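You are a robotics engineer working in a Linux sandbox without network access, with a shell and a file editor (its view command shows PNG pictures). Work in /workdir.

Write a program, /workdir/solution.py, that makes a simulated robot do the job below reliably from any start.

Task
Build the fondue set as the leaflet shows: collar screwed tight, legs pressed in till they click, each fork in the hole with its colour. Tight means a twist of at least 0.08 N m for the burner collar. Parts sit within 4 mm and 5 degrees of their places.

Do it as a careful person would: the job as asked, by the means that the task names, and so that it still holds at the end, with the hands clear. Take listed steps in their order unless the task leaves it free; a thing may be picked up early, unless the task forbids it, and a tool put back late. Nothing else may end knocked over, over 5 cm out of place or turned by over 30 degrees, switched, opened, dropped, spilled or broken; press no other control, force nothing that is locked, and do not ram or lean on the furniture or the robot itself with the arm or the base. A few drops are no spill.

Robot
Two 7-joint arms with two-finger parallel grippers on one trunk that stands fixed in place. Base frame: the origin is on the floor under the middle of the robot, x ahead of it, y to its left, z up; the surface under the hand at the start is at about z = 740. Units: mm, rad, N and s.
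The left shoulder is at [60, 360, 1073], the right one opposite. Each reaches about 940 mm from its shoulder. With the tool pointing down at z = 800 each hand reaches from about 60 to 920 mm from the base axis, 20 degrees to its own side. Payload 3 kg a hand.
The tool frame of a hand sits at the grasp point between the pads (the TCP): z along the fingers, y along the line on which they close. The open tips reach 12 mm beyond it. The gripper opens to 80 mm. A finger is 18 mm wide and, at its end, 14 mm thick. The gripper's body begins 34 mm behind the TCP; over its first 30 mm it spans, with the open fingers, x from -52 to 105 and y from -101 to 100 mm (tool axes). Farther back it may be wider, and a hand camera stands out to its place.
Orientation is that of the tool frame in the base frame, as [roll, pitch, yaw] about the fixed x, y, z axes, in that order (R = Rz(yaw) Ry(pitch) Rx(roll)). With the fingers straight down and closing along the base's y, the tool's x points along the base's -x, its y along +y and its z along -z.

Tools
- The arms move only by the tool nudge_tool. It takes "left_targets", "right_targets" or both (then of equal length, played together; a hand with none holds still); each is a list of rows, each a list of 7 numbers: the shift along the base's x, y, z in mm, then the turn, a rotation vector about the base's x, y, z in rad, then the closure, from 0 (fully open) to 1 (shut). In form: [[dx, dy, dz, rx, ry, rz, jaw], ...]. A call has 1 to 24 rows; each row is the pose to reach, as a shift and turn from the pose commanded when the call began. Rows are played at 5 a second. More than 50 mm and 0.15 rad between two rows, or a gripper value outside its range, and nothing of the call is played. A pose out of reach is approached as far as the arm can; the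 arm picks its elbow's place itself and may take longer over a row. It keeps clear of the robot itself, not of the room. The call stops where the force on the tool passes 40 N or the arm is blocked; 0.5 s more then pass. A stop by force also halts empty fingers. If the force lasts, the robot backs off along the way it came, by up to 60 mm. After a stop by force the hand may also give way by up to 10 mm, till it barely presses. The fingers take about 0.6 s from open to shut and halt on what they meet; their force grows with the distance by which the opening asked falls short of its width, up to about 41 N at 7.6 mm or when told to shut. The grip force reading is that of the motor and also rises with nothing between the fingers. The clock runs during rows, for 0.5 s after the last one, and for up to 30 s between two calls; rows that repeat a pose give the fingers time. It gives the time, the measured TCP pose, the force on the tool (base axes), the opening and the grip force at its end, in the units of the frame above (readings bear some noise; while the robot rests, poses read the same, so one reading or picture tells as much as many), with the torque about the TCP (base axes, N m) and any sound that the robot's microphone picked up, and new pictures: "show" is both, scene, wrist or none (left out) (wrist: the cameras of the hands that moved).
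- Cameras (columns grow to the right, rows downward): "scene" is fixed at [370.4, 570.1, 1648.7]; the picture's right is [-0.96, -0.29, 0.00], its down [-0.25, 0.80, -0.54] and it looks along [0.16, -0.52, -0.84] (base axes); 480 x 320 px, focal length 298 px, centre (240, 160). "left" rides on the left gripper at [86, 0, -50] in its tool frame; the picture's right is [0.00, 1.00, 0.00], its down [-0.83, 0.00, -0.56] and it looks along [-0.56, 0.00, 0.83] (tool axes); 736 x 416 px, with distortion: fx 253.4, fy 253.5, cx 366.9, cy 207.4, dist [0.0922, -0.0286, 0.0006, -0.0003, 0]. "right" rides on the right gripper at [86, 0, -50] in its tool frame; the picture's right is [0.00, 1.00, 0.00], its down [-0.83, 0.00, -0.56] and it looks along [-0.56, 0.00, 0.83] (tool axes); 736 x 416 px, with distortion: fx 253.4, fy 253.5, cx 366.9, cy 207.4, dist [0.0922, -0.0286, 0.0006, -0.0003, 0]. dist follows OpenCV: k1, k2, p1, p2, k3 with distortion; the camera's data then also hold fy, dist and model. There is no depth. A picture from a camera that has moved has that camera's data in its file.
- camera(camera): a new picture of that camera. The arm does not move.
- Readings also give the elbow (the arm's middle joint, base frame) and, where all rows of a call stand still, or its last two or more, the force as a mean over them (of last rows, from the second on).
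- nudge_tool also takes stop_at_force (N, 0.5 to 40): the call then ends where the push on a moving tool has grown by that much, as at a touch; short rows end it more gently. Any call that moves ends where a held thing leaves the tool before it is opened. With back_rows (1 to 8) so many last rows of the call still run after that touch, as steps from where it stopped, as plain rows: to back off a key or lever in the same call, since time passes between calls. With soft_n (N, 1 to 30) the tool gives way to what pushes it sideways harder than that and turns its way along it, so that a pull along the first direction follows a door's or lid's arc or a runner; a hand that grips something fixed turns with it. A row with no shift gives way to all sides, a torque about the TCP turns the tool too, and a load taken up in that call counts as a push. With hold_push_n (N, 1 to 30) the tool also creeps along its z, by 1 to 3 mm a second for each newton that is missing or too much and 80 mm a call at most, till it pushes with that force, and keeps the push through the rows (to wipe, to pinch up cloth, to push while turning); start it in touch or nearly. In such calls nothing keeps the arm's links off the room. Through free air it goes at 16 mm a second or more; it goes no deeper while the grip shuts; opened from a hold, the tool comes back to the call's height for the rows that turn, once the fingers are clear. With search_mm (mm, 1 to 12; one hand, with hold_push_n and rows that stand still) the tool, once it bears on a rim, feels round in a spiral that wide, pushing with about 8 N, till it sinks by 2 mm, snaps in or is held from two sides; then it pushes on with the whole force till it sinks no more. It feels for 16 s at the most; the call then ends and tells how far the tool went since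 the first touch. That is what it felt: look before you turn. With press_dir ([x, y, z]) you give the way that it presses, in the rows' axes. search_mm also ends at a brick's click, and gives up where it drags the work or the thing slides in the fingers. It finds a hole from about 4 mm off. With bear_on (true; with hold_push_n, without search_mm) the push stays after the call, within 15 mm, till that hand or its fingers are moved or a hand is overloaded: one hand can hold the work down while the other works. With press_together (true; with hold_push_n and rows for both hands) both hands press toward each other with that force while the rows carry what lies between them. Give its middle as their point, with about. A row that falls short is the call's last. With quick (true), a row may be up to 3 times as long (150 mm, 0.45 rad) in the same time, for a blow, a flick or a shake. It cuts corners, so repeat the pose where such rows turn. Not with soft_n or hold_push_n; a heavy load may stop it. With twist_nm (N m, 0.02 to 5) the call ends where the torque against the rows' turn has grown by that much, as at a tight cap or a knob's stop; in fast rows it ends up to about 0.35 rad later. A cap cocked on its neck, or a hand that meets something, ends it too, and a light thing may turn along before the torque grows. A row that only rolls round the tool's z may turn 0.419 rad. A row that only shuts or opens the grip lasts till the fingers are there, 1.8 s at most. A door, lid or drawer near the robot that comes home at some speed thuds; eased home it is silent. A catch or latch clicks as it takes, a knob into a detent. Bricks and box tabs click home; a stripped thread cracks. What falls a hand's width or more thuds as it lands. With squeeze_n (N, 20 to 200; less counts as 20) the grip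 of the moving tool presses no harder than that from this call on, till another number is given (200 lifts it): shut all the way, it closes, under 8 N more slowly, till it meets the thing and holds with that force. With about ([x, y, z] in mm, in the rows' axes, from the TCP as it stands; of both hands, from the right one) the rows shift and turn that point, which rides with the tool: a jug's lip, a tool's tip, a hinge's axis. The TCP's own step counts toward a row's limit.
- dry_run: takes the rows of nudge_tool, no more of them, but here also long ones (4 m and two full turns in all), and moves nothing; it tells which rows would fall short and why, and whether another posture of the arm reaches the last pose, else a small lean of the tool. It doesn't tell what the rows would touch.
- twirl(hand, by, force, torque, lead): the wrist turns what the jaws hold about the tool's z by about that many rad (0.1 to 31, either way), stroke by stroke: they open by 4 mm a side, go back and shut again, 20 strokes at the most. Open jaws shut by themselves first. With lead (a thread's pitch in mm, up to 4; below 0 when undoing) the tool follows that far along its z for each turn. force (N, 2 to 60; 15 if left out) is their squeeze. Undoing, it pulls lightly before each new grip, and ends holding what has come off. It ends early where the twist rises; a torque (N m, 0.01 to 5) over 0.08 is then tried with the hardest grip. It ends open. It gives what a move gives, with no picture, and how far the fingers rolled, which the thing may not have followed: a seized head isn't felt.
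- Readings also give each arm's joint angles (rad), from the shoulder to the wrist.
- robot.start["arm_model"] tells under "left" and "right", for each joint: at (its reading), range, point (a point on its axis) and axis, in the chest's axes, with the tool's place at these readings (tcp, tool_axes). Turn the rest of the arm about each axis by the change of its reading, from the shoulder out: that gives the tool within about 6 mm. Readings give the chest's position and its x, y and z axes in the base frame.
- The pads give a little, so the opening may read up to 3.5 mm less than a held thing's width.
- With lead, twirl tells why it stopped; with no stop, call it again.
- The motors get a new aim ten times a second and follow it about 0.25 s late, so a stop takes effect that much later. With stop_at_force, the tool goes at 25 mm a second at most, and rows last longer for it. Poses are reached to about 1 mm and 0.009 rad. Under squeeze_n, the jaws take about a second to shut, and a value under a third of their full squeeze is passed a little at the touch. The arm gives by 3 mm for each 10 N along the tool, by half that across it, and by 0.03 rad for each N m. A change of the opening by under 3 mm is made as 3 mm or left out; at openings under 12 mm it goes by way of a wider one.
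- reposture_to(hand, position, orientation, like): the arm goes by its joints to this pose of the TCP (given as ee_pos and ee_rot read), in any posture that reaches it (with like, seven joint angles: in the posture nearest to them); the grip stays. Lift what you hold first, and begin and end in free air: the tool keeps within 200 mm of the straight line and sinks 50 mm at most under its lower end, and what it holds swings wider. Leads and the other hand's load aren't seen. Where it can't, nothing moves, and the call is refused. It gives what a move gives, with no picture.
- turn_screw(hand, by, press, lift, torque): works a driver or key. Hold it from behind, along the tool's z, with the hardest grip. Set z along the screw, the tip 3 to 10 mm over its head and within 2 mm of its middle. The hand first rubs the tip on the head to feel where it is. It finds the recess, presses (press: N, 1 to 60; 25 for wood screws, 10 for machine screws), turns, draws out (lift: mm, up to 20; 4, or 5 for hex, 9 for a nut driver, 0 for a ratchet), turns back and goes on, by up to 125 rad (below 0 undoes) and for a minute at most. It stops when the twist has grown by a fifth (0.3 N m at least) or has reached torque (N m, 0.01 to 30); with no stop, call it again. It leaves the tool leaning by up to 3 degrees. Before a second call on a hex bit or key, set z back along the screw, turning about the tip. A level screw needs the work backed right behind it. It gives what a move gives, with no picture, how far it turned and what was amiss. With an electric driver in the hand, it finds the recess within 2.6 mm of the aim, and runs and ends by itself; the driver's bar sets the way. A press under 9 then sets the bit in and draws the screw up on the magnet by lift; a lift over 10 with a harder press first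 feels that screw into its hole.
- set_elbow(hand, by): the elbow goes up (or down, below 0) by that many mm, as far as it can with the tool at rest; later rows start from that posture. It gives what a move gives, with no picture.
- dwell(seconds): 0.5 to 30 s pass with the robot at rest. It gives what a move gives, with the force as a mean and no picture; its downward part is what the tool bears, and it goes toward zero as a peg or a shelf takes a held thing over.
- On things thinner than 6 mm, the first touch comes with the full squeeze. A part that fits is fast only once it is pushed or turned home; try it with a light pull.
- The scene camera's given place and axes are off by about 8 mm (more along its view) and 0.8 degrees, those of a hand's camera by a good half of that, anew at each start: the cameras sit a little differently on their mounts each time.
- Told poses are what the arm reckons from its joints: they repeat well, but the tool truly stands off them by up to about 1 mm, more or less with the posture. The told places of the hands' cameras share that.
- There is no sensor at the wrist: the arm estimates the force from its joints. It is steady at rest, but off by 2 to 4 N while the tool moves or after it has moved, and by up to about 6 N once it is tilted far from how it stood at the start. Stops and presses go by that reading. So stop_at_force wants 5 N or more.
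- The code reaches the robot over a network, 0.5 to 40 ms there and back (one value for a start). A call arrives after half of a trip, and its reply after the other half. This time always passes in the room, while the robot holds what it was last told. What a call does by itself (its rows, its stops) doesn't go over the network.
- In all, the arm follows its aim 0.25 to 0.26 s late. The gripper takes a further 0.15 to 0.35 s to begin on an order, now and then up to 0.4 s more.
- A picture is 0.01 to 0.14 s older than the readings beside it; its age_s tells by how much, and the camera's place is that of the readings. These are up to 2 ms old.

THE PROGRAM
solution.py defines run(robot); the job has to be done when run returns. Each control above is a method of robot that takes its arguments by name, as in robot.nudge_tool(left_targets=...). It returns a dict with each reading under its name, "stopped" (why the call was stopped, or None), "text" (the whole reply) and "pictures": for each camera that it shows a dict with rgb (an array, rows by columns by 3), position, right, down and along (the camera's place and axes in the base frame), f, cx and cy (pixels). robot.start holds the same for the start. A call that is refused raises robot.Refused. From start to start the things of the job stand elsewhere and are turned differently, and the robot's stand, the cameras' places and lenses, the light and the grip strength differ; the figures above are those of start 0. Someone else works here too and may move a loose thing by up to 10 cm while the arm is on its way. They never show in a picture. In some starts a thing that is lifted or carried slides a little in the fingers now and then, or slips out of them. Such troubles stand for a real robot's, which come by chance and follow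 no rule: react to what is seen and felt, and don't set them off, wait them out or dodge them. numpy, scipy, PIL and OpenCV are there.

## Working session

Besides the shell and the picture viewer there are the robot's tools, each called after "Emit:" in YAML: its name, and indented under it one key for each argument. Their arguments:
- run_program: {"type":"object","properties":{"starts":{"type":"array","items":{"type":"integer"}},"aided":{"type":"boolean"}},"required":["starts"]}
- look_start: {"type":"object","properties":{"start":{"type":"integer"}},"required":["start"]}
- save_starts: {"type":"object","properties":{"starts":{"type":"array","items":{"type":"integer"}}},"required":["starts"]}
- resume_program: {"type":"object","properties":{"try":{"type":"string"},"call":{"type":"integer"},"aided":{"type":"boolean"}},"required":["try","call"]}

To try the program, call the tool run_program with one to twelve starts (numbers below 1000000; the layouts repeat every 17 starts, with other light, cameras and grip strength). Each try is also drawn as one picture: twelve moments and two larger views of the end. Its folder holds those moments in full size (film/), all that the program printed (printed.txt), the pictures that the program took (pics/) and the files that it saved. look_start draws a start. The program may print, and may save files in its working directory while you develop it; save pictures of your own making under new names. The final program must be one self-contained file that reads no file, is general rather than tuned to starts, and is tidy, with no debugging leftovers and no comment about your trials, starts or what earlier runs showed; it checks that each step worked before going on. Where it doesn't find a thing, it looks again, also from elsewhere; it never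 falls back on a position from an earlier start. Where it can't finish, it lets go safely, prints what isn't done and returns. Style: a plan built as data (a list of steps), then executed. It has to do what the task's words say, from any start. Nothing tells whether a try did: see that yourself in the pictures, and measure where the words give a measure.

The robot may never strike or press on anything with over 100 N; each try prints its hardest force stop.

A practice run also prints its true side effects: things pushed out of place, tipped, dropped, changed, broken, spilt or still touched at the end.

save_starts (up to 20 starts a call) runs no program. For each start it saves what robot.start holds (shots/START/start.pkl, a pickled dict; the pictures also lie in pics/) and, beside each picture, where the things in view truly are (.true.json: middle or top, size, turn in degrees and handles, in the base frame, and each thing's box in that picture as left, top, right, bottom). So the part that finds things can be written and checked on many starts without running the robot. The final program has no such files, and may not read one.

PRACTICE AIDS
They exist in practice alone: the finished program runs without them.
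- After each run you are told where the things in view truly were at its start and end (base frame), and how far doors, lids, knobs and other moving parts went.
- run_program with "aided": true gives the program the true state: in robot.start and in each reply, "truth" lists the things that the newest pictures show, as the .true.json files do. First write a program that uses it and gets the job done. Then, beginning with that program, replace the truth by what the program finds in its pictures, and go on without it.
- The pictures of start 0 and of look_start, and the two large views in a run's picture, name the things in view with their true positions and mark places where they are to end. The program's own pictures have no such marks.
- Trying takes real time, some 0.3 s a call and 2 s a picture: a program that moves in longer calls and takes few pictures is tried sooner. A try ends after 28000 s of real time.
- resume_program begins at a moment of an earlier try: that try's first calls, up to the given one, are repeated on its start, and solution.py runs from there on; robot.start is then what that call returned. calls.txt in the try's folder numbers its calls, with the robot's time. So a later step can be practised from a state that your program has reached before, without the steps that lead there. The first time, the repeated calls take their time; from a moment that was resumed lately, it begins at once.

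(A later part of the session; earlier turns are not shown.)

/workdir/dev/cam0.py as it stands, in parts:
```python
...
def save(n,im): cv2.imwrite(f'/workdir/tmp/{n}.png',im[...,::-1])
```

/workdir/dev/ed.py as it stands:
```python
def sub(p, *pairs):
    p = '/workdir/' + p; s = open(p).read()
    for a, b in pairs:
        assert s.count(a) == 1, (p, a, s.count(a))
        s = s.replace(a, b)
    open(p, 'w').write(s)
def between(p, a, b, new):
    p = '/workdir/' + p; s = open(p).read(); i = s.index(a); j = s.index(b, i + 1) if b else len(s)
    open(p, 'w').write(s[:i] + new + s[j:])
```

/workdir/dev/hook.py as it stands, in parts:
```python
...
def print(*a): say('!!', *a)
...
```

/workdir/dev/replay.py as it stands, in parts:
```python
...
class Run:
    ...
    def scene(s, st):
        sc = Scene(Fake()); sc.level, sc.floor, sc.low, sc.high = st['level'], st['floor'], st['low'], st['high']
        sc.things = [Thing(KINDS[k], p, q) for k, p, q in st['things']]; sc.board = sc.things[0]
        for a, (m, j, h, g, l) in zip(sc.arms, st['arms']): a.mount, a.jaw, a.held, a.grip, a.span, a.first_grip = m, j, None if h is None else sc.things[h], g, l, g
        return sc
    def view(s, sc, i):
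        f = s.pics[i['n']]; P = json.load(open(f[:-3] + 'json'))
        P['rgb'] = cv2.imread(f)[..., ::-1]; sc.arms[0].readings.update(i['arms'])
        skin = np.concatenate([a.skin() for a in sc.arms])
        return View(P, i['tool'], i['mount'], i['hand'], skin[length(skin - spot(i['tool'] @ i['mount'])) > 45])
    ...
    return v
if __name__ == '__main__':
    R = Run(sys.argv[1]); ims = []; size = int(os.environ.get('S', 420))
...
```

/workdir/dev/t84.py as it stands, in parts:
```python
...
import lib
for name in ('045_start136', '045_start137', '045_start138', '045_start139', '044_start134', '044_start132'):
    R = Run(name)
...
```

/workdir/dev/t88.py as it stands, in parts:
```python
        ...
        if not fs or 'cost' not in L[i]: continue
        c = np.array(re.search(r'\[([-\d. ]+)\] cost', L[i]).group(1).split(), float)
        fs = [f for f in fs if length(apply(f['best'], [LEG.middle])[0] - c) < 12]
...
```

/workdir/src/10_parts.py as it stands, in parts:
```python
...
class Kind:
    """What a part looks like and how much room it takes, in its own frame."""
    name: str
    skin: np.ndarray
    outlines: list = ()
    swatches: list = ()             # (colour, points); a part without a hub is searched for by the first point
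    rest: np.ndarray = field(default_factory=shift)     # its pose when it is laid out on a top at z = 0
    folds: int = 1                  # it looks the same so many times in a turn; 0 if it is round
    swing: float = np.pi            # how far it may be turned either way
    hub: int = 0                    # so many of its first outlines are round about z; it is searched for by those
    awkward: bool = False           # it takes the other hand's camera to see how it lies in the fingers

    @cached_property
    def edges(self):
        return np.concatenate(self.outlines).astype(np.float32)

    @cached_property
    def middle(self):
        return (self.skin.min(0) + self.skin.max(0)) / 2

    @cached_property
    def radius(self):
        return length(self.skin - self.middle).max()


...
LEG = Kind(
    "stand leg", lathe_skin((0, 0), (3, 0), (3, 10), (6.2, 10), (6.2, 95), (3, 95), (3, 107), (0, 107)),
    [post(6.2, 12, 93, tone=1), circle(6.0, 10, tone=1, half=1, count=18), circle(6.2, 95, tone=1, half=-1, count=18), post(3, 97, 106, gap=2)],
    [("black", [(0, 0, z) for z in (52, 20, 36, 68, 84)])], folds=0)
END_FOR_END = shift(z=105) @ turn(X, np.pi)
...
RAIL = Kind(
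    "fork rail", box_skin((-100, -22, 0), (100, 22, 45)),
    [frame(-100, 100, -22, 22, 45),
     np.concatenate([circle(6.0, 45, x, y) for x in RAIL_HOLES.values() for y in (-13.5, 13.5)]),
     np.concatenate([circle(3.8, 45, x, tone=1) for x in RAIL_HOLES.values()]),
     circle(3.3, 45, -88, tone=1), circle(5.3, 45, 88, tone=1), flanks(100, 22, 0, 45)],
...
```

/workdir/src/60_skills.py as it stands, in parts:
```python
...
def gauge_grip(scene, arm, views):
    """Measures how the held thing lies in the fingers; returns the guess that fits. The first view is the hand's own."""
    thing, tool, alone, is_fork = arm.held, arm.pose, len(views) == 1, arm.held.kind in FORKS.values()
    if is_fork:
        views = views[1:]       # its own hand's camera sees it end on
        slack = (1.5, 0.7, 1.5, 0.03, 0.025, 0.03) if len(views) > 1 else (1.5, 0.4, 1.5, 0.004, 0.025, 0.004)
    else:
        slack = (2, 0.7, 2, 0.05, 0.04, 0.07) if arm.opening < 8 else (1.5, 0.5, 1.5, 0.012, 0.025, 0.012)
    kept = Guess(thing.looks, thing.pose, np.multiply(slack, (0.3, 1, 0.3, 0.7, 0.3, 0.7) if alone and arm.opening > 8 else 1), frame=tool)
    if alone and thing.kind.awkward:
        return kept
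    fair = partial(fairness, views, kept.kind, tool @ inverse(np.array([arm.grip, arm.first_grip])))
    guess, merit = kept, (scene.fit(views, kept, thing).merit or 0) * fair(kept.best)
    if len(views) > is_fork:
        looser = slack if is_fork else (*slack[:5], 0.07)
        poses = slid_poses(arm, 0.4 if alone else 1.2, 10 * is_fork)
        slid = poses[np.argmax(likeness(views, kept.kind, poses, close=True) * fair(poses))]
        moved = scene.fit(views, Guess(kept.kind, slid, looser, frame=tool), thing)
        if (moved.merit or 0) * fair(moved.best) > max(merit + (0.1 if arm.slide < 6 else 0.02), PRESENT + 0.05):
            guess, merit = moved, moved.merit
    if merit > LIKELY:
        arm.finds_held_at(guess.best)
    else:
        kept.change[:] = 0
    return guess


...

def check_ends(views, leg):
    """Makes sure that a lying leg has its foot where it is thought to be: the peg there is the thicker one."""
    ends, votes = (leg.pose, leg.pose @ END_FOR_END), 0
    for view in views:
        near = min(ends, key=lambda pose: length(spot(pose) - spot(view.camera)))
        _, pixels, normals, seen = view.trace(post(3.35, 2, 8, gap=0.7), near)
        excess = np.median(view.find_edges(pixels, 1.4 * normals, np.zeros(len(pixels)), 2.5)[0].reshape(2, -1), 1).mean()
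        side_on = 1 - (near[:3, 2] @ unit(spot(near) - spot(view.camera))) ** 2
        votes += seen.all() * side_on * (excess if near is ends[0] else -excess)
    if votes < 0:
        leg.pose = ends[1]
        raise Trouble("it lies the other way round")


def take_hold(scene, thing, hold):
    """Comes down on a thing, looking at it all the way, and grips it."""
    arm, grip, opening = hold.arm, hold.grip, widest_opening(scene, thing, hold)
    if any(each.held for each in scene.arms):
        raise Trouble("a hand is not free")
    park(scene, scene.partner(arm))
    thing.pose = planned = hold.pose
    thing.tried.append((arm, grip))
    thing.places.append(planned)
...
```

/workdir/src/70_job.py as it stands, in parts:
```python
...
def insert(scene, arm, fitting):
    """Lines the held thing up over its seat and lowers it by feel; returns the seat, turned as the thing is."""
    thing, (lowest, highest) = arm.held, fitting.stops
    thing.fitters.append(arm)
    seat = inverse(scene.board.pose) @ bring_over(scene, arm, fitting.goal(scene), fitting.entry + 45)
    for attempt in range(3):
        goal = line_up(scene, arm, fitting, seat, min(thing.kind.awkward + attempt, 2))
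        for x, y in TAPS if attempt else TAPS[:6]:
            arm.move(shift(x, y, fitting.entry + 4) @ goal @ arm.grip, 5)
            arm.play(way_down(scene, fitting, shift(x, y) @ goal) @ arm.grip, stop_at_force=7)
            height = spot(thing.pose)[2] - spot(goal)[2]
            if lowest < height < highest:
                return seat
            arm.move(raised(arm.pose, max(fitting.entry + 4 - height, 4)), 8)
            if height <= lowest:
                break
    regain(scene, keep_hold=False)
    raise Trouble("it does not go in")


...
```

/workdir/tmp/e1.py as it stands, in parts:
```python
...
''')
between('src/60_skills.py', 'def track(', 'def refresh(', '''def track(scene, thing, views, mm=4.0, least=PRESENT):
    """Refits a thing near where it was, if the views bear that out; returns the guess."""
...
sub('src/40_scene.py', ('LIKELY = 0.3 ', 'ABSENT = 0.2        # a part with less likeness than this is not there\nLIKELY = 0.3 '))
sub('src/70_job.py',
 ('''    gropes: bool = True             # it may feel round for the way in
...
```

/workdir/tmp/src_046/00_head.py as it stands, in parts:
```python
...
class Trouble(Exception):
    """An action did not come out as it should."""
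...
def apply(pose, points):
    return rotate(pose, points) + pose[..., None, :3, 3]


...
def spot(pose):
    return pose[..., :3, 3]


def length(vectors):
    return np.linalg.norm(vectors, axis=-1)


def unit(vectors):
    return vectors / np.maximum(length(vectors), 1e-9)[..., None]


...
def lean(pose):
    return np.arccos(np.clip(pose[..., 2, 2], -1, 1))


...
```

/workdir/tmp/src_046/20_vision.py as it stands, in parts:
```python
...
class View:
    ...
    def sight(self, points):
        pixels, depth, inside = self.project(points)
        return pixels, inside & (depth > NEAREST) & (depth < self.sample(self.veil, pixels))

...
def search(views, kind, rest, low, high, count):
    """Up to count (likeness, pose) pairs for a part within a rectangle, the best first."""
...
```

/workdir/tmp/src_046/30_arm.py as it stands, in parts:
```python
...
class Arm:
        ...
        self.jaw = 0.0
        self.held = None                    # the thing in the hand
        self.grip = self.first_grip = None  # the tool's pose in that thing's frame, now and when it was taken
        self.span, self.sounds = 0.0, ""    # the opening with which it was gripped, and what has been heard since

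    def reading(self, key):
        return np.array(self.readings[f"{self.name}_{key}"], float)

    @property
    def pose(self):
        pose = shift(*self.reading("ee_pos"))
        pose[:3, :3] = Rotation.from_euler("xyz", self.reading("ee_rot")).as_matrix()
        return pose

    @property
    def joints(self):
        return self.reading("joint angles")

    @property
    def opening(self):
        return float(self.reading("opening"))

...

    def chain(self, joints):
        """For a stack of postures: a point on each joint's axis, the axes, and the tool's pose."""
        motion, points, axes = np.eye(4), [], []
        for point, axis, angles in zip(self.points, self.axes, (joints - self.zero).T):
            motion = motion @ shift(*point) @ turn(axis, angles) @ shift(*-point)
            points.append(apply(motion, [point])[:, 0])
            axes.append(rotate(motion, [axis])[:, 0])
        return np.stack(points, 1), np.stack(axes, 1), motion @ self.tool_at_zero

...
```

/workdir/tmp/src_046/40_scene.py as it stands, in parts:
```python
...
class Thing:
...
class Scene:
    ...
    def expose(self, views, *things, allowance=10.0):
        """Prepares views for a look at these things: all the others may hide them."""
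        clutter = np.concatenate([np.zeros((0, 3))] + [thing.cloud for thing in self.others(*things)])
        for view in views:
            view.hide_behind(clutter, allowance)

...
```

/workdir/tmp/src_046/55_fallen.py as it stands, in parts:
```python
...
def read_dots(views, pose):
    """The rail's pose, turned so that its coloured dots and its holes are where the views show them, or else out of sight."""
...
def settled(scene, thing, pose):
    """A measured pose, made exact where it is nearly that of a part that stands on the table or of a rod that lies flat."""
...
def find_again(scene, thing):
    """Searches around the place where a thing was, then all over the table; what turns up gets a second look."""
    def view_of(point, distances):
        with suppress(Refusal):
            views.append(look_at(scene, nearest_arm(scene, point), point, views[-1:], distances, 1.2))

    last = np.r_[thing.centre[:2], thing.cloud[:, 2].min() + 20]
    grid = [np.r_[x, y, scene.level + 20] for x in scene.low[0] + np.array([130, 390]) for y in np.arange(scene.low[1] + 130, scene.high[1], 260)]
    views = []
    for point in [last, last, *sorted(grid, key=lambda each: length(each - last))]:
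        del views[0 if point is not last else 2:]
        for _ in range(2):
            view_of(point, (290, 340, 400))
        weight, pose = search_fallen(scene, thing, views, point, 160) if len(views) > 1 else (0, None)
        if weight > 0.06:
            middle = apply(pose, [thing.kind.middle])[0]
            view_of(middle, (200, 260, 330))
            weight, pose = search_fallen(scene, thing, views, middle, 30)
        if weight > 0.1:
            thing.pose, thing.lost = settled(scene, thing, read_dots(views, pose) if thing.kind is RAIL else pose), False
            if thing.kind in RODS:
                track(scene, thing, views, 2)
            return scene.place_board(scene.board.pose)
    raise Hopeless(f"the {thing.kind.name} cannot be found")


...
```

```bash
cd /workdir; grep -v '    fit\|search\|  found [a-z]* [a-z]* [0-9]' runs/047_start153/log.txt | awk -F'[][]' '$2>=60' | cut -c1-200; cd dev; python3 t88.py | grep 047_
```

```text
[61]   calibrated 0.69 [667.01 -30.48 765.68] 1.2769627754590616 [array([ 92.41,   0.84, -53.54]), array([ 89.06,  -1.67, -52.47])]
[61]   found leaflet 8 [[1000.0, -88.3, 872.0]]
[68]   found block of legs 9 [[478.5, 106.9, 749.0]]
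[68]   found snuffer 9 [[471.2, -9.9, 753.1]]
[68]   pick left [483.  53. 801.] cost 4.2 grip [ 7.  0. 78.] z [-1.  0. -0.] q [ 1.12  0.58 -0.07  2.03 -1.25  1.72 -0.51]
[79]   picked: op 11.5 F [-2.1 -0.7 -2.7] M [-0.35 -0.35 -0.06]
[81]   set down at [575. 175. 746.]
[88]    l {'stop_at_force': 6} [600.  175.3 755. ] F [-0.8 -1.3 -1.1] op 11.5 | stopped in row 7 
[90] === 4 stand leg t=184 real=232
[90]   pick right [573. 175. 746.] cost 4.6 grip [ 7.  0. 78.] z [-1.  0. -0.] q [ 0.82  0.8   0.01  1.44 -0.01  0.9  -2.31]
[108]   picked: op 11.5 F [-0.5 -2.   1.4] M [0.36 0.05 0.07]
[110]   set down at [ 575. -315.  746.]
[117]    r {'stop_at_force': 6} [ 552.7 -327.1  754. ] F [-0.8  0.6  0.7] op 11.5 | stopped in row 7 
[119]   pick right [ 575. -315.  746.] cost 2.5 grip [ 7.  0. 78.] z [-1.  0. -0.] q [ 0.07  0.24 -0.    2.42 -0.    0.49 -0.46]
[130] !! Mishap with the stand leg: it lies the other way round.
[131]   rescue stand leg
[131]   pick right [ 576. -314.  747.] cost 0.6 grip [ 9.  0. 16.] z [-0.97  0.    0.25] q [-0.1   0.19  0.19  2.57  0.44  0.17 -0.86]
[141]   picked: op 11.5 F [-1.   1.8 -0.6] M [-0.1  -0.13 -0.06]
[143]   set down at [ 610. -315.  746.]
[147]    r {'stop_at_force': 6} [ 578.3 -333.8  755.7] F [-1.4  0.7 -2.3] op 11.5 | stopped in row 6 
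[158]     fallen stand leg 2 160 0.30 [ 615. -316.  748.] 88 None
[162]     fallen stand leg 3 30 0.28 [ 614. -316.  748.] 90 None
[162]   found again stand leg [ 613.6 -315.2  746.6] lean 90 board [ -60. -283.  -19.] None
[162]   pick right [ 614. -315.  747.] cost 3.6 grip [10.  0. 78.] z [-0.76 -0.   -0.64] q [ 0.1   0.3  -0.    2.33  2.05  0.3   0.74]
[174] !! Mishap with the stand leg: it lies the other way round.
[175]   rescue stand leg
[175]   pick right [ 615. -313.  746.] cost 0.8 grip [ 9.  0. 16.] z [-0.97  0.    0.25] q [-0.05  0.27  0.12  2.45  0.36  0.21 -0.79]
[187]   picked: op 11.5 F [-0.1  0.3  0.4] M [ 0.18  0.   -0.06]
[189]   set down at [ 645. -245.  746.]
[197]    r {'stop_at_force': 6} [ 607.9 -245.   755.1] F [-1.5  0.8  0.4] op 11.5 | stopped in row 7 
[207]     fallen stand leg 2 160 0.34 [ 648. -247.  748.] 89 None
[211]     fallen stand leg 3 30 0.33 [ 648. -248.  749.] 89 None
[211]   found again stand leg [ 648.3 -247.7  746.8] lean 90 board [ -24. -217.  -19.] None
[211]   pick right [ 648. -248.  747.] cost 2.6 grip [ 7.  0. 78.] z [-1.  0. -0.] q [ 0.2   0.41 -0.    2.13  0.    0.6   0.19]
[216] !! Mishap with the stand leg: it is not where it was.
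[225]     fallen stand leg 2 160 0.24 [ 646. -330.  782.] 51 None
[233]     fallen stand leg 3 30 0.21 [ 645. -327.  748.] 88 None
[233]   found again stand leg [ 645.1 -327.4  746.7] lean 90 board [ -29. -296.  -19.] None
[233]   rescue stand leg
[233]   pick right [ 645. -327.  747.] cost 2.2 grip [ 9.  0. 16.] z [-0.97  0.    0.25] q [-0.04  0.32  0.08  2.37  0.26  0.22 -0.59]
[245]   picked: op 11.5 F [ 0.8 -0.6 -1. ] M [ 0.3  -0.02  0.1 ]
[247]   set down at [ 645. -245.  746.]
[253]    r {'stop_at_force': 6} [ 606.9 -245.   755.7] F [ 1.2 -0.8  0.2] op 11.5 | stopped in row 6 
[263]     fallen stand leg 2 160 0.34 [ 649. -246.  749.] 89 None
[267]     fallen stand leg 3 30 0.34 [ 648. -246.  748.] 89 None
[267]   found again stand leg [ 648.9 -245.8  746.7] lean 90 board [ -23. -215.  -19.] None
[267]   pick right [ 649. -246.  747.] cost 2.6 grip [ 7.  0. 78.] z [-1.  0. -0.] q [ 0.2   0.41 -0.    2.13  0.    0.61  0.2 ]
[275]   picked: op 11.5 F [-1.  -0.9 -1. ] M [ 0.34 -0.02  0.19]
[277]   insert
[288]    r {'stop_at_force': 7} [703.   15.9 833.9] F [ 2.7  0.6 -0.9] op 11.5 | stopped in row 8 
[288]   inserted at [-0.46 -0.2   0.46] F [ 2.7  0.6 -0.9]
[290] !! Mishap with the stand leg: it needs a better grip.
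[290]   pick left [711.  16. 810.] cost 0.3 grip [ 0.  0. 80.] z [ 0.  0. -1.] q [ 0.49  0.73  0.    1.35 -0.    1.07 -0.79]
[313]   picked: op 13.0 F [-1.1 -2.6 -0.4] M [ 0.34 -0.2   0.13]
[314]    l {'hold_push_n': 30, 'press_dir': [0, 0, -1]} [713.3  17.2 837. ] F [-7.2  0.3 28.3] op 13.0 | 
[315]    l {'stop_at_force': 38} [714.8  14.4 834.6] F [-1.9 -2.3 -1.7] op 12.6 | stopped in row 7 (left hand): the force on the tool passed its limit at 43 N (the readings are from after the stop); t
[317]    l {'stop_at_force': 6} [715.5  14.3 842.2] F [-2.3 -1.8 -0.1] op 12.6 | stopped in row 4 
[319] !! Mishap with the stand leg: it does not click.
[319]   rescue stand leg
[319]   pick left [716.  13. 814.] cost 2.3 grip [ 7.  0. 24.] z [-1.  0. -0.] q [ 0.85  0.8  -0.14  1.61 -1.7   1.32 -0.7 ]
[331]   picked: op 11.5 F [-0.5 -1.7 -0.1] M [-0.35 -0.35  0.13]
[333]   GRIP changed [-34.64  -0.04  -2.26] [ 0.03  6.5  -0.22] op 11.5
[333]   set down at [645. 175. 746.]
[333] !! Mishap with the stand leg: it cannot be put there as it lies in the fingers.
[333] RESULT FAILED leg it cannot be put there as it lies in the fingers
[334]    l {'stop_at_force': 6} [706.3  11.6 843. ] F [-1.  -0.4 -2.9] op 11.5 | stopped in row 11 
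[343] END rss=323 t=659 real=903
047_start153 90 -0.70 (s1.0 d160 c0.09) -1.65 (s1.0 d 85 c0.16)  0.43 (s1.0 d 62 c0.23) | [110]  ]   set down at [ 575. -315.  746.]
047_start153 119 -0.27 (s1.0 d173 c0.37) -1.09 (s1.0 d106 c0.62) -0.03 (s1.0 d 90 c0.74) | [130]  d leg: it lies the other way round.
047_start153 131  0.56 (s1.0 d160 c0.50)  0.32 (s1.0 d101 c0.81)  1.48 (s1.0 d 92 c0.91) | [143]  ]   set down at [ 610. -315.  746.]
047_start153 162 -1.78 (s1.0 d215 c0.20) -0.71 (s1.0 d137 c0.30) -0.95 (s1.0 d118 c0.35) | [174]  d leg: it lies the other way round.
047_start153 175  0.47 (s1.0 d161 c0.51)  1.02 (s1.0 d102 c0.82)  1.39 (s1.0 d 93 c0.91) | [189]  ]   set down at [ 645. -245.  746.]
047_start153 211  0.14 (s1.0 d173 c0.37)  0.18 (s1.0 d107 c0.61) | [247]  ]   set down at [ 645. -245.  746.]
047_start153 233 -0.07 (s1.0 d159 c0.50)  1.02 (s1.0 d102 c0.81)  1.47 (s1.0 d 91 c0.91) | [247]  ]   set down at [ 645. -245.  746.]
047_start153 267  0.33 (s1.0 d173 c0.38) -0.47 (s1.0 d107 c0.62)  0.34 (s1.0 d 89 c0.73) | [319]  h the stand leg: it does not click.
047_start153 319  0.73 (s1.0 d173 c0.94)  0.69 (s1.0 d126 c0.89)  0.52 (s1.0 d 87 c0.73) | [333]  333]   set down at [645. 175. 746.]
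```

```bash
cd /workdir/dev; cat > t89.py <<'E'
from replay import *
import re
# truth sign: +1 if the believed ends were right
CASES = [('045_start137', 199, -1), ('045_start137', 455, -1), ('045_start138', 145, -1), ('046_start145', 288, -1), ('046_start147', 260, -1), ('046_start147', 274, 1),
         ('047_start153', 90, -1), ('047_start153', 119, -1), ('047_start153', 131, 1), ('047_start153', 162, -1), ('047_start153', 175, 1), ('047_start153', 233, 1), ('047_start153', 267, -1)]
def cases():
    for run, a, sign in CASES:
        R = Run(run); L = open(R.dir + '/log.txt').read().split('\n')
        i = next(i for i, l in enumerate(L) if l.startswith(f'[{a}]   pick ')); j = next(j for j in range(i + 1, len(L)) if 'picked' in L[j] or '!!' in L[j]); b = int(L[j][1:L[j].index(']')])
        c = np.array(re.search(r'\[([-\d. ]+)\] cost', L[i]).group(1).split(), float)
        fs = [f for f in R.fits if a < f['n'] <= b and f['kind'] == 'stand leg' and lean(f['best']) > 0.6 and f['m'] is not None and length(apply(f['best'], [LEG.middle])[0] - c) < 12]
        sc = R.scene(fs[-1]['state']); V = []
        for n in sorted({f['n'] for f in fs}):
            f = [f for f in fs if f['n'] == n][-1]; v = R.view(sc, f['views'][-1]); sc.expose([v], *[sc.things[k] for k in f['things']]); V.append(v)
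        pose = fs[-1]['best']
        yield run, a, sc, V, pose if sign > 0 else pose @ END_FOR_END
def patch(view, pose, zs, ys):
    ax = pose[:3, 2]; pts = spot(pose) + zs[:, None] * ax; side = unit(np.cross(ax, spot(view.camera) - pts))
    P = pts[:, None] + ys[None, :, None] * side[:, None]; px, seen = view.sight(P)
    return cv2.remap(view.image, px.astype(np.float32), None, cv2.INTER_CUBIC) * seen[..., None]
if __name__ == '__main__':
    rows = []
    for run, a, sc, V, pose in cases():
        rows.append(np.concatenate([np.pad(patch(v, p, np.arange(-8, 18, .25), np.arange(-9, 9, .25)), ((2, 2), (2, 2 + 12 * k), (0, 0))) for v in V for k, p in enumerate((pose, pose @ END_FOR_END))], 1))
    rows.append(rows[0] * 0)
    im = np.concatenate([np.concatenate(rows[:7]), np.concatenate(rows[7:])], 1)
    save('a', cv2.resize(np.clip(im * 1.3, 0, 255).astype(np.uint8), None, fx=1.5, fy=1.5))
E
python3 t89.py
```

```text
(no output)
```

View /workdir/tmp/a.png

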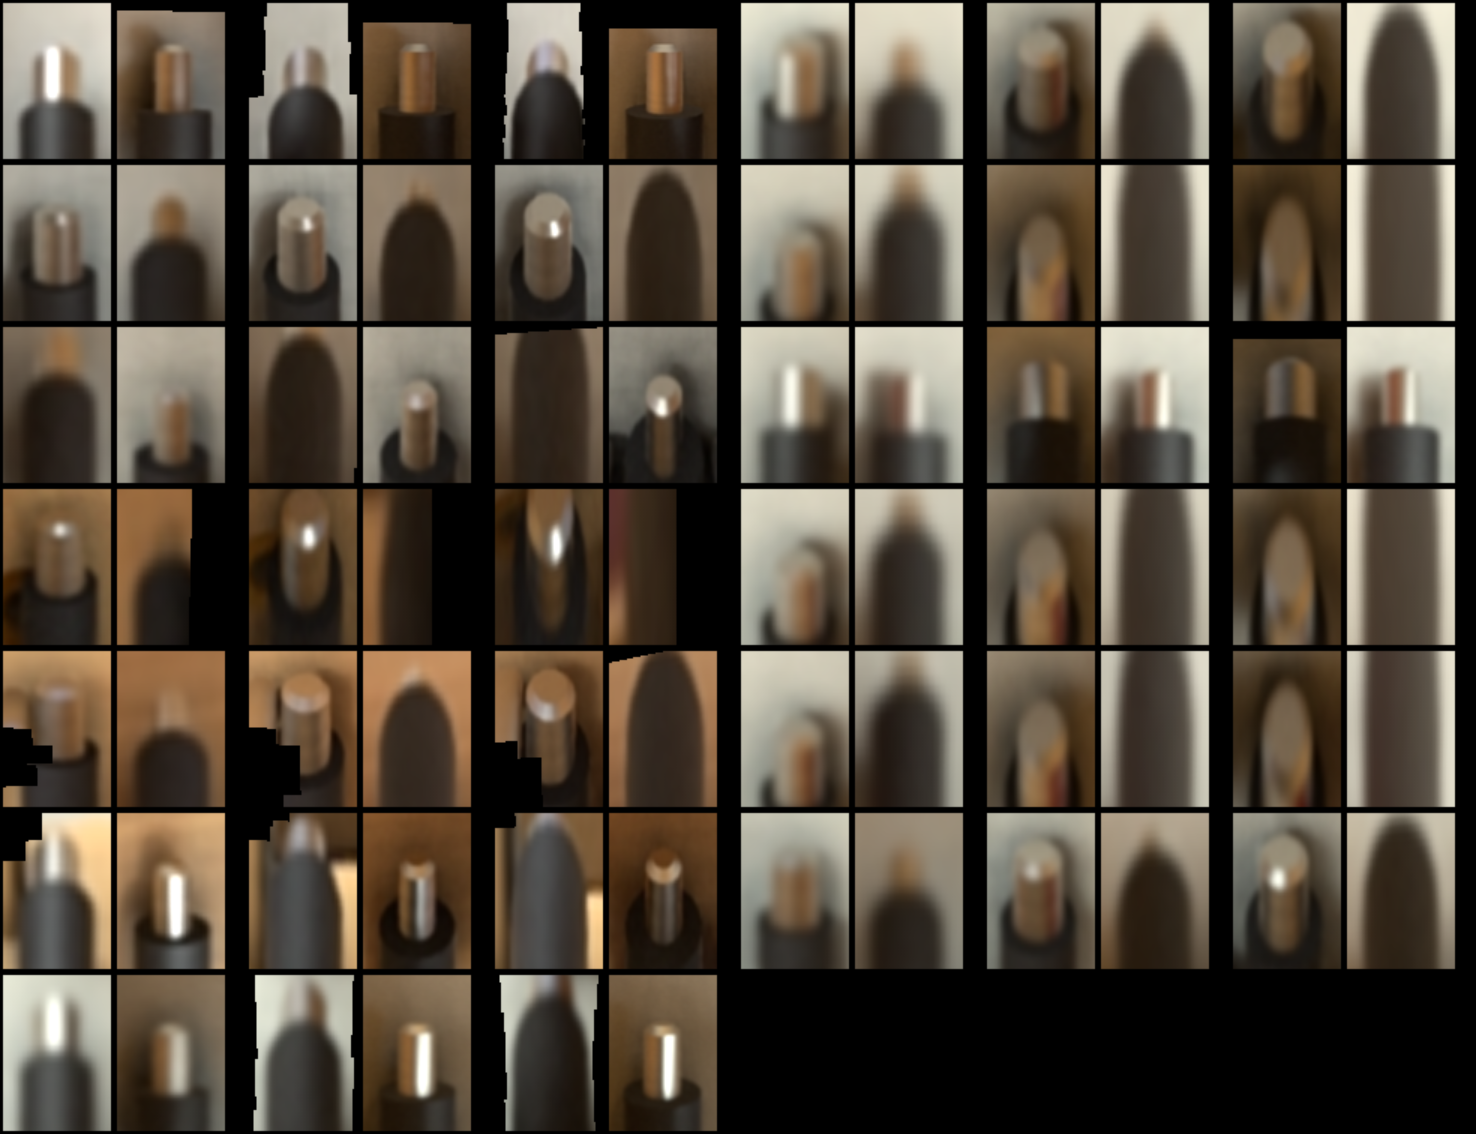

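```bash
cd /workdir/dev; cat > t90.py <<'E'
from t89 import *
def width(view, pose):
    ys = np.arange(-6, 6.01, .2); zs = np.arange(1.5, 8, .5)
    P = patch(view, pose, zs, ys)
    if (P.sum(-1) == 0).mean() > .1: return None
    p = P.mean(0); g = length(np.gradient(np.log(p + 10), axis=0))
    pair = lambda r: max(np.sqrt(np.interp(c - r, ys, g) * np.interp(c + r, ys, g)) for c in np.arange(-.8, .81, .2))
    return np.log(pair(4.1) / pair(2.9)), [pair(r) for r in np.arange(2.4, 5, .3)]
for run, a, sc, V, pose in cases():
    s = ''
    for v in V:
        ends = pose, pose @ END_FOR_END; k = int(np.argmin([length(spot(p) - spot(v.camera)) for p in ends])); w = width(v, ends[k])
        s += ('  --' if w is None else '%5.2f ' % w[0] + ''.join(str(int(9.9 * x / max(w[1]))) for x in w[1])).ljust(18) + 'FT'[k] + ' | '
    print(run, a, s)
E
python3 t90.py
```

```text
045_start137 199 -0.76 998643321   T | -1.17 659543111   T | -0.90 759432210   T | 
045_start137 455  0.18 468789853   F |  0.79 442499466   F |  1.30 223399978   F | 
045_start138 145 -0.20 889778753   T | -0.35 699756745   T | -0.91 977554222   T | 
046_start145 288  0.91 544579976   F |  1.25 232368967   F | -0.44 879975436   F | 
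046_start147 260  0.70 233586986   F |  1.20 113436946   F |  0.88 334565997   F | 
046_start147 274 -1.12 986432221   T | -1.11 469643211   T | -0.51 869845322   T | 
047_start153 90 -0.84 799964442   T | -1.42 799632211   T | -1.27 897421210   T | 
047_start153 119  0.30 565999756   F |  0.87 444568979   F |  0.39 776897978   F | 
047_start153 131  0.06 778898867   F |  0.30 357999856   F |  1.32 013458975   F | 
047_start153 162 -0.72 967653324   T | -1.14 699643333   T | -1.27 699543222   T | 
047_start153 175  0.17 677999975   F |  0.96 234579965   F |  1.21 123458975   F | 
047_start153 233 -0.28 889997777   F |  0.73 235689964   F |  1.25 113458974   F | 
047_start153 267 -0.40 799966677   F | -0.08 679799887   F | -0.33 669976644   F | 
```

```bash
cd /workdir/dev; cat > t90.py <<'E'
from t89 import *
C = list(cases())
def width(view, pose, log, R, r, zs, chroma):
    ys = np.arange(-6, 6.01, .2)
    P = patch(view, pose, zs, ys)
    if (P.sum(-1) == 0).mean() > .1: return 0
    p = P.mean(0); p = np.log(p + 10) if log else p
    if chroma: p = p - chroma * p.mean(-1, keepdims=True)
    g = length(np.gradient(p, axis=0))
    pair = lambda r: max(np.sqrt(np.interp(c - r, ys, g) * np.interp(c + r, ys, g)) for c in np.arange(-.8, .81, .2))
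    return np.log(pair(R) / pair(r))
out = []
for log, R, r, zs, chroma in product((0, 1), (3.9, 4.1, 4.3), (2.6, 2.9, 3.1), (np.arange(1.5, 8, .5), np.arange(4, 10, .5)), (0, .7)):
    F, T = [], []
    for run, a, sc, V, pose in C:
        ends = pose, pose @ END_FOR_END; k = int(np.argmin([length(spot(p) - spot(V[1].camera)) for p in ends]))
        (F, T)[k].append(np.mean([width(v, ends[k], log, R, r, zs, chroma) for v in V]))
    out.append(((min(F) - max(T)) / (np.mean(F) - np.mean(T)), log, R, r, zs[0], chroma, np.sort(F), np.sort(T)))
for o in sorted(out, key=lambda o: -o[0])[:10]: print('%.2f' % o[0], *o[1:])
E
python3 t90.py; ALL=1 S=600 C=2 FULL=1 python3 replay.py 047_start153 333:leg 327:leg; awk -F'[][]' '$2>=320 && $2<=333' ../runs/047_start153/log.txt | cut -c1-150
```

```text
0.65 0 4.3 2.9 1.5 0.7 [-0.06 -0.04  0.1   0.12  0.12  0.28  0.32  0.66] [-1.36 -1.3  -1.17 -1.03 -0.94]
0.62 0 4.1 2.9 1.5 0.7 [0.03 0.21 0.23 0.25 0.3  0.46 0.58 0.71] [-1.29 -1.11 -1.01 -0.84 -0.82]
0.61 0 4.1 2.6 1.5 0.7 [0.12 0.19 0.2  0.49 0.57 0.68 0.69 0.81] [-1.49 -1.08 -1.02 -0.83 -0.81]
0.60 0 4.3 3.1 1.5 0.7 [-0.16 -0.13 -0.04 -0.02 -0.01  0.19  0.34  0.5 ] [-1.29 -1.12 -0.99 -0.94 -0.83]
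0.59 0 4.1 3.1 1.5 0.7 [-0.06  0.09  0.12  0.14  0.15  0.34  0.55  0.64] [-1.05 -1.   -0.93 -0.73 -0.73]
0.58 0 4.3 2.9 4.0 0.7 [0.07 0.14 0.18 0.24 0.33 0.44 0.47 0.54] [-1.26 -1.24 -0.79 -0.74 -0.64]
0.54 0 4.3 2.6 1.5 0.7 [-0.09  0.    0.11  0.37  0.38  0.39  0.55  0.76] [-1.56 -1.31 -1.13 -1.05 -0.91]
0.53 1 4.1 2.6 1.5 0.7 [0.08 0.24 0.39 0.73 0.78 0.8  0.99 1.03] [-1.17 -1.05 -0.9  -0.89 -0.76]
0.53 1 4.3 2.6 1.5 0.7 [0.03 0.17 0.18 0.45 0.69 0.72 0.94 1.08] [-1.28 -1.27 -1.18 -0.93 -0.84]
0.53 0 3.9 2.9 1.5 0.7 [-0.01  0.19  0.28  0.31  0.38  0.48  0.49  0.68] [-1.26 -0.98 -0.96 -0.7  -0.68]
[325]     fit stand leg x1 0.42 d [-1.45  2.67 -0.  ] [-0. -0. -0.]
[325]     fit stand leg x1 0.42 d [-0.07  0.05 -0.  ] [-0. -0.  0.]
[327]     fit stand leg x1 0.78 d [-1.82 -0.85  0.03] [ 0.1  0.1 -0. ]
[327]     fit stand leg x2 0.78 d [-0.06 -0.02  0.06] [ 0.1  0.1 -0. ]
[330]     fit stand leg x1 0.53 d [0.38 0.23 0.24] [ 0.1  0.1 -0.1]
[330]     fit stand leg x2 0.55 d [-0.51 -0.22  0.36] [ 0.1  0.1 -0. ]
[331]   picked: op 11.5 F [-0.5 -1.7 -0.1] M [-0.35 -0.35  0.13]
[333]     fit stand leg x1 0.31 d [ 0.07 -0.08  0.03] [ 0.  -0.1  0. ]
[333]     fit stand leg x1 0.56 d [-0.15 -0.17 -1.34] [ 0.  -1.5 -0.2]
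[333]   GRIP changed [-34.64  -0.04  -2.26] [ 0.03  6.5  -0.22] op 11.5
[333]   set down at [645. 175. 746.]
[333] !! Mishap with the stand leg: it cannot be put there as it lies in the fingers.
[333] RESULT FAILED leg it cannot be put there as it lies in the fingers
```

View /workdir/tmp/a.png

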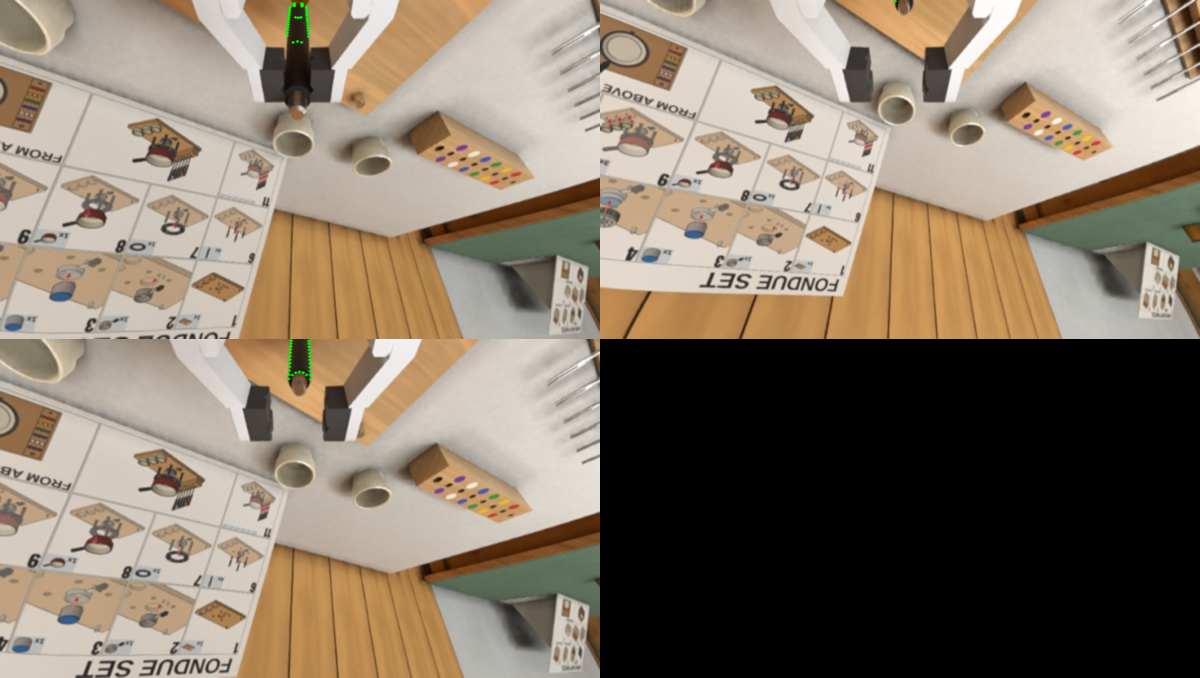

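```bash
cd /workdir/dev; python3 - <<'E'
from ed import *
between('src/60_skills.py', 'def check_ends(', 'def take_hold(', '''def peg_is_thick(views, leg_pose):
    """Tells whether the peg at a leg's foot shows outlines 8 mm apart rather than 6; its glints count for little."""
    across, axis, odds = np.arange(-6, 6.1, 0.2), apply(leg_pose, np.outer(np.arange(1.5, 8, 0.5), Z)), 0
    for view in views:
        sideways = unit(np.cross(leg_pose[:3, 2], spot(view.camera) - spot(leg_pose)))
        pixels, seen = view.sight(axis[:, None] + np.outer(across, sideways))
        colours = cv2.remap(view.image, pixels.astype(np.float32), None, cv2.INTER_CUBIC).mean(0)
        change = length(np.gradient(colours - 0.7 * colours.mean(1, keepdims=True), axis=0)) + 1e-3
        thick, thin = (np.interp(np.linspace(-0.8, 0.8, 9) + [[-r], [r]], across, change).prod(0).max() for r in (4.1, 2.9))
        odds += (seen.mean() > 0.9) * (np.log(thick / thin) + 0.8)
    return odds > 0


def check_ends(views, leg):
    """Makes sure that a lying leg has its foot where it is thought to be: the peg there is the thicker one."""
    near, far = sorted((leg.pose, leg.pose @ END_FOR_END), key=lambda pose: length(spot(pose) - spot(views[-1].camera)))
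    believed, leg.pose = leg.pose, near if peg_is_thick(views, near) else far
    if leg.pose is not believed:
        raise Trouble("it lies the other way round")


''')
sub('src/30_arm.py', ('''    def chain(self''', '''    @property
    def blind(self):
        """It takes the other hand's camera to see how the held thing lies in the fingers."""
        return self.held.kind.awkward or self.held.kind is LEG and abs(self.grip[2, 2]) < 0.85

    def chain(self'''))
sub('src/10_parts.py', ("# it takes the other hand's camera to see how it lies in the fingers", "# however it is held, that hand's camera sees little of it"))
sub('src/60_skills.py', ("if alone and thing.kind.awkward:", "if alone and arm.blind:"))
sub('src/70_job.py', ("min(thing.kind.awkward + attempt, 2)", "min(arm.blind + attempt, 2)"))
sub('src/55_fallen.py', ('''            thing.pose, thing.lost = settled(scene, thing, read_dots(views, pose) if thing.kind is RAIL else pose), False
''', '''            if thing.kind is RAIL:
                pose = read_dots(views, pose)
            elif thing.kind is LEG and pose[:3, 2] @ thing.pose[:3, 2] < 0:     # its ends are told apart only when it is gripped
                pose = pose @ END_FOR_END
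            thing.pose, thing.lost = settled(scene, thing, pose), False
'''))
E
cat > t91.py <<'E'
from t89 import *
for run, a, sc, V, pose in cases():
    r = []
    for p in (pose, pose @ END_FOR_END):
        try: check_ends(V, Thing(LEG, p)); r.append('ok')
        except Trouble: r.append('flip')
    print(run, a, r)
E
python3 t91.py; cd ..; for s in 157 158 155 152; do awk -F'[][]' '$2>=85 && $2<=320' runs/047_start$s/log.txt | grep -A9 '  pick ' | grep 'pick\|fit fork rail\|Mishap\|failed' | cut -c1-130 | head -32; echo; done
```

```text
045_start137 199 ['ok', 'flip']
045_start137 455 ['ok', 'flip']
045_start138 145 ['ok', 'flip']
046_start145 288 ['ok', 'flip']
046_start147 260 ['ok', 'flip']
046_start147 274 ['ok', 'flip']
047_start153 90 ['ok', 'flip']
047_start153 119 ['ok', 'flip']
047_start153 131 ['ok', 'flip']
047_start153 162 ['ok', 'flip']
047_start153 175 ['ok', 'flip']
047_start153 233 ['ok', 'flip']
047_start153 267 ['ok', 'flip']
[91]   pick left [715. 140. 840.] cost 3.8 grip [-85. -10.  23.] z [ 0.72  0.7  -0.  ] q [ 0.12  0.43  0.04  1.69  0.88  1.08 -1.8
[100]     fit fork rail x1 0.31 d [-0.51 -2.38  0.7 ] [ 0.1 -0.   0. ]
[100] !! toppling failed it is not where it was
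[121]   pick left [714. 136. 840.] cost 1.4 grip [ 0.  0. 38.] z [ 0.34  0.   -0.94] q [ 0.42  0.4  -0.04  2.05 -2.48  0.61 -0.41]
[127]     fit fork rail x1 -1.00 d [0. 0. 0.] [0. 0. 0.]
[127] !! Mishap with the fork rail: it is not where it was.
[147]   pick left [714. 136. 840.] cost 2.0 grip [-20.   0.  38.] z [ 0.34  0.   -0.94] q [ 0.4   0.36 -0.03  2.05 -2.46  0.58 -0.
[154]     fit fork rail x1 -1.00 d [0. 0. 0.] [0. 0. 0.]
[154] !! Mishap with the fork rail: it is not where it was.
[174]   pick left [714. 136. 840.] cost 2.2 grip [ 0.  0. 38.] z [ 0.34  0.   -0.94] q [ 0.42  0.4  -0.04  2.05 -2.48  0.6  -0.41]
[181]     fit fork rail x1 -1.00 d [0. 0. 0.] [0. 0. 0.]
[181] !! Mishap with the fork rail: it is not where it was.
[201]   pick right [714. 136. 840.] cost 2.3 grip [-20.   0.  38.] z [ 0.34  0.   -0.94] q [ 0.86  0.75 -0.16  1.49 -1.74  0.64 -0
[215]     fit fork rail x1 -1.00 d [0. 0. 0.] [0. 0. 0.]
[215] !! Mishap with the fork rail: it is not where it was.
[242]   pick left [714. 136. 840.] cost 2.6 grip [-40.   0.  38.] z [ 0.34  0.   -0.94] q [ 0.39  0.33 -0.02  2.05 -2.43  0.55 -0.
[249]     fit fork rail x1 -1.00 d [0. 0. 0.] [0. 0. 0.]
[249] !! Mishap with the fork rail: it is not where it was.
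[268]   pick left [714. 136. 840.] cost 2.8 grip [-20.   0.  38.] z [ 0.34  0.   -0.94] q [ 0.4   0.36 -0.03  2.05 -2.46  0.58 -0.
[276]     fit fork rail x1 -1.00 d [0. 0. 0.] [0. 0. 0.]
[276]     fit fork rail x1 -1.00 d [0. 0. 0.] [0. 0. 0.]
[278]     fit fork rail x1 -1.00 d [0. 0. 0.] [0. 0. 0.]
[278]     fit fork rail x2 -1.00 d [0. 0. 0.] [0. 0. 0.]
[281]     fit fork rail x1 -1.00 d [0. 0. 0.] [0. 0. 0.]
[281]     fit fork rail x2 -1.00 d [0. 0. 0.] [0. 0. 0.]
[282]   picked: op 44.1 F [-0.8 -1.4 -2.3] M [-0.24 -0.44  0.18]
[284]     fit fork rail x1 -1.00 d [0. 0. 0.] [0. 0. 0.]
[284]     fit fork rail x1 -1.00 d [0. 0. 0.] [0. 0. 0.]
[313]   pick left [751. 140. 763.] cost 0.8 grip [ 0.  0. 36.] z [ 0.  0. -1.] q [ 0.31  0.77 -0.    1.44  0.    0.94  0.31]
[319]     fit fork rail x1 0.91 d [-0.11  0.36  0.12] [-0.   0.1 -0.2]
[319]     fit fork rail x1 0.91 d [-0.04 -0.    0.06] [-0.   0.1  0. ]
[319]     fit pickle bowl x1 0.75 d [ 0.14  0.13 -0.  ] [-0.1  0.   0. ]

[92]   pick left [785. 245. 840.] cost 4.9 grip [-85.  -9.  23.] z [ 0.87  0.5  -0.  ] q [-0.01  0.95  0.07  0.75  0.4   1.7  -2.0
[99]     fit fork rail x1 0.64 d [1.16 0.95 0.55] [ 0.1 -0.1 -0.1]
[99]     fit fork rail x1 0.64 d [0.11 0.16 0.27] [ 0. -0.  0.]
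[101]     fit fork rail x1 0.61 d [ 0.06  0.19 -0.34] [-0.1  0.1 -0.2]
[101]     fit fork rail x2 0.62 d [-0.09 -0.12  0.14] [ 0. -0. -0.]
[103]     fit fork rail x1 0.67 d [ 0.16  0.31 -0.83] [-0.   0.1  0.4]
[103]     fit fork rail x2 0.65 d [ 0.02 -0.11 -0.01] [ 0.  -0.   0.1]
[104]   picked: op 45.2 F [0.3 0.7 0.9] M [-0.08 -0.22 -0.07]
[106]     fit fork rail x1 0.62 d [0.08 0.18 0.19] [-0.  -0.1  0. ]
[106]     fit fork rail x1 0.70 d [-0.95  0.12 -2.33] [0.1 0.3 0.4]
[132]   pick left [785. 525. 763.] cost 3.8 grip [-65.  -0.  12.] z [0.48 0.   0.88] q [-0.39  0.6   0.08  1.82  0.75  0.5  -1.48]
[137]     fit fork rail x1 0.70 d [-1.23  0.66  0.21] [ 0.1  0.1 -0.1]
[137]     fit fork rail x1 0.70 d [-0.17  0.1   0.04] [ 0.1  0.1 -0. ]
[139]     fit fork rail x1 0.57 d [ 0.07  0.2  -0.79] [-0.1 -0.2  0.2]
[139]     fit fork rail x2 0.67 d [-0.56  0.1  -0.01] [ 0.   0.  -0.2]
[141]     fit fork rail x1 -1.00 d [0. 0. 0.] [0. 0. 0.]
[141]     fit fork rail x2 0.57 d [ 0.27 -0.07 -0.21] [-0.  -0.   0.1]
[209]   pick left [785. 246. 840.] cost 3.6 grip [-65.  10.  22.] z [ 0.48 -0.88  0.  ] q [-0.13  0.74  0.06  1.34  1.05  1.39  1.
[213]     fit fork rail x1 -1.00 d [0. 0. 0.] [0. 0. 0.]
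[213] !! Mishap with the fork rail: it is not where it was.
[231]   pick left [785. 247. 840.] cost 3.6 grip [-85.  10.  22.] z [ 0.48 -0.88  0.  ] q [-0.13  0.71  0.06  1.33  1.05  1.41  1.
[236]     fit fork rail x1 -1.00 d [0. 0. 0.] [0. 0. 0.]
[236] !! Mishap with the fork rail: it is not where it was.
[293]   pick left [785. 247. 840.] cost 3.9 grip [-85.  10.  22.] z [ 0.48 -0.88  0.  ] q [-0.14  0.71  0.07  1.33  1.04  1.4  -2.
[300]     fit fork rail x1 -1.00 d [0. 0. 0.] [0. 0. 0.]
[300] !! Mishap with the fork rail: it is not where it was.

[146]   pick left [785. 244. 841.] cost 2.3 grip [40.  0. 36.] z [ 0.  0. -1.] q [-0.24  0.93  0.12  1.28  1.4   1.64 -2.21]
[155]     fit fork rail x1 -1.00 d [0. 0. 0.] [0. 0. 0.]
[155] !! Mishap with the fork rail: it is not where it was.
[175]   pick left [785. 245. 841.] cost 2.5 grip [ 0.  0. 38.] z [-0.34  0.   -0.94] q [-0.18  0.88  0.1   1.31  1.15  1.42 -2.17]
[182]     fit fork rail x1 0.41 d [ 0.31  0.39 -0.4 ] [-0.   0.  -0.1]
[182]     fit fork rail x1 0.38 d [ 0.   -0.   -0.18] [-0.  0.  0.]
[182]     fit pickle bowl x1 -1.00 d [0. 0. 0.] [0. 0. 0.]
[213]   pick left [785. 525. 763.] cost 0.7 grip [ 0.  0. 36.] z [ 0.  0. -1.] q [-0.22  0.83 -0.    1.32 -0.    0.99 -0.75]
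[218]     fit fork rail x1 0.87 d [-0.11  0.38  0.16] [0.  0.1 0.1]
[218]     fit fork rail x1 0.87 d [-0.03  0.02  0.08] [ 0.  0. -0.]
[220]     fit fork rail x1 0.82 d [-0.   -0.27  0.12] [-0. -0. -0.]
[220]     fit fork rail x2 0.84 d [-0.01  0.13 -0.  ] [0. 0. 0.]
[222]     fit fork rail x1 0.67 d [ 0.3  -0.13 -0.34] [ 0.  -0.  -0.1]
[222]     fit fork rail x2 0.78 d [-0.1  -0.01  0.1 ] [-0.  -0.   0.1]
[236]   pick left [649. 396. 761.] cost 2.8 grip [ 10.   0. 200.] z [-0.96  0.   -0.28] q [-0.27  0.19  0.18  2.53  0.43  0.18 -0.
[270]   pick left [650. 397. 760.] cost 3.1 grip [ 10.   0. 150.] z [-0.96  0.   -0.28] q [-0.17  0.28  0.09  2.38  0.32  0.22 -0.
[289]   pick left [610. 595. 747.] cost 1.8 grip [ 10.   0. 200.] z [-0.96  0.   -0.28] q [-0.64  0.25  0.2   2.49  0.45  0.17 -0.
[297]   picked: op 10.4 F [ 0.5 -0.5  2.9] M [-0.01  0.04  0.19]

[95]   pick left [750. 175. 840.] cost 4.4 grip [-85.  10.  22.] z [ 0.48 -0.88  0.  ] q [ 1.33  0.82 -1.08  1.78  2.39  0.05 -1.5
[103]     fit fork rail x1 -1.00 d [0. 0. 0.] [0. 0. 0.]
[103] !! toppling failed it is not where it was
[176]   pick left [751. 175. 840.] cost 0.9 grip [ 0.  0. 36.] z [ 0.  0. -1.] q [-0.14  0.87  0.12  1.48  1.47  1.54  0.79]
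[182]     fit fork rail x1 0.65 d [-0.22 -0.52 -0.08] [-0.   0.  -0.4]
[182]     fit fork rail x1 0.65 d [-0.06 -0.03 -0.06] [-0.  0. -0.]
[184]     fit fork rail x1 -1.00 d [0. 0. 0.] [0. 0. 0.]
[184]     fit fork rail x2 0.59 d [-0.03 -0.03 -0.08] [-0.   0.  -0.1]
[187]     fit fork rail x1 0.58 d [-0.09  0.14  0.  ] [-0.   0.1  0. ]
[187]     fit fork rail x2 0.58 d [-0.05 -0.08 -0.04] [ 0.   0.  -0.1]
[188]   picked: op 43.9 F [ 2.1 -0.2  2.5] M [ 0.53  0.11 -0.15]
[190]     fit fork rail x1 0.66 d [0.   0.11 0.04] [-0.  -0.  -0.1]
[190]     fit fork rail x1 0.69 d [0.   0.11 0.06] [-0.   0.  -0.1]
[214]   pick left [785. 210. 762.] cost 0.8 grip [ 0.  0. 36.] z [ 0.  0. -1.] q [ 0.2   0.82  0.    1.34 -0.    0.98 -1.89]
[218]     fit fork rail x1 0.84 d [ 0.39  0.25 -0.01] [ 0.1 -0.   0.1]
[218]     fit fork rail x1 0.84 d [0.01 0.02 0.01] [ 0. -0.  0.]
[218]     fit pickle bowl x1 0.56 d [ 0.99 -0.54  0.12] [ 0. -0. -0.]
[220]     fit fork rail x1 0.86 d [ 0.11 -0.29  0.09] [-0.   0.  -0.1]
[220]     fit fork rail x2 0.85 d [-0.05  0.14 -0.01] [ 0. -0.  0.]
[222]     fit fork rail x1 0.70 d [-0.04 -0.3  -0.13] [-0. -0. -0.]
[222]     fit fork rail x2 0.80 d [0.05 0.07 0.05] [-0. -0. -0.]
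[223]   picked: op 43.9 F [1.6 0.2 2.7] M [-0.02  0.35  0.03]
[225]     fit fork rail x1 0.69 d [ 0.    0.08 -0.05] [-0.  0.  0.]
[240]   pick left [590. 287. 760.] cost 3.3 grip [ 10.   0. 150.] z [-0.96  0.   -0.28] q [ 0.15  0.17 -0.01  2.6  -0.01  0.09  0.
[259]   pick left [680. 420. 747.] cost 1.7 grip [ 10.   0. 200.] z [-0.96  0.   -0.28] q [-0.25  0.32  0.07  2.33  0.54  0.31 -1.
[267]   picked: op 10.6 F [ 2.3 -1.7  1.1] M [0.31 0.23 0.17]
[300]   pick left [582. 221. 760.] cost 3.3 grip [ 10.   0. 200.] z [-0.96  0.   -0.28] q [ 0.45  0.08 -0.2   2.73 -0.28  0.06  0.
```

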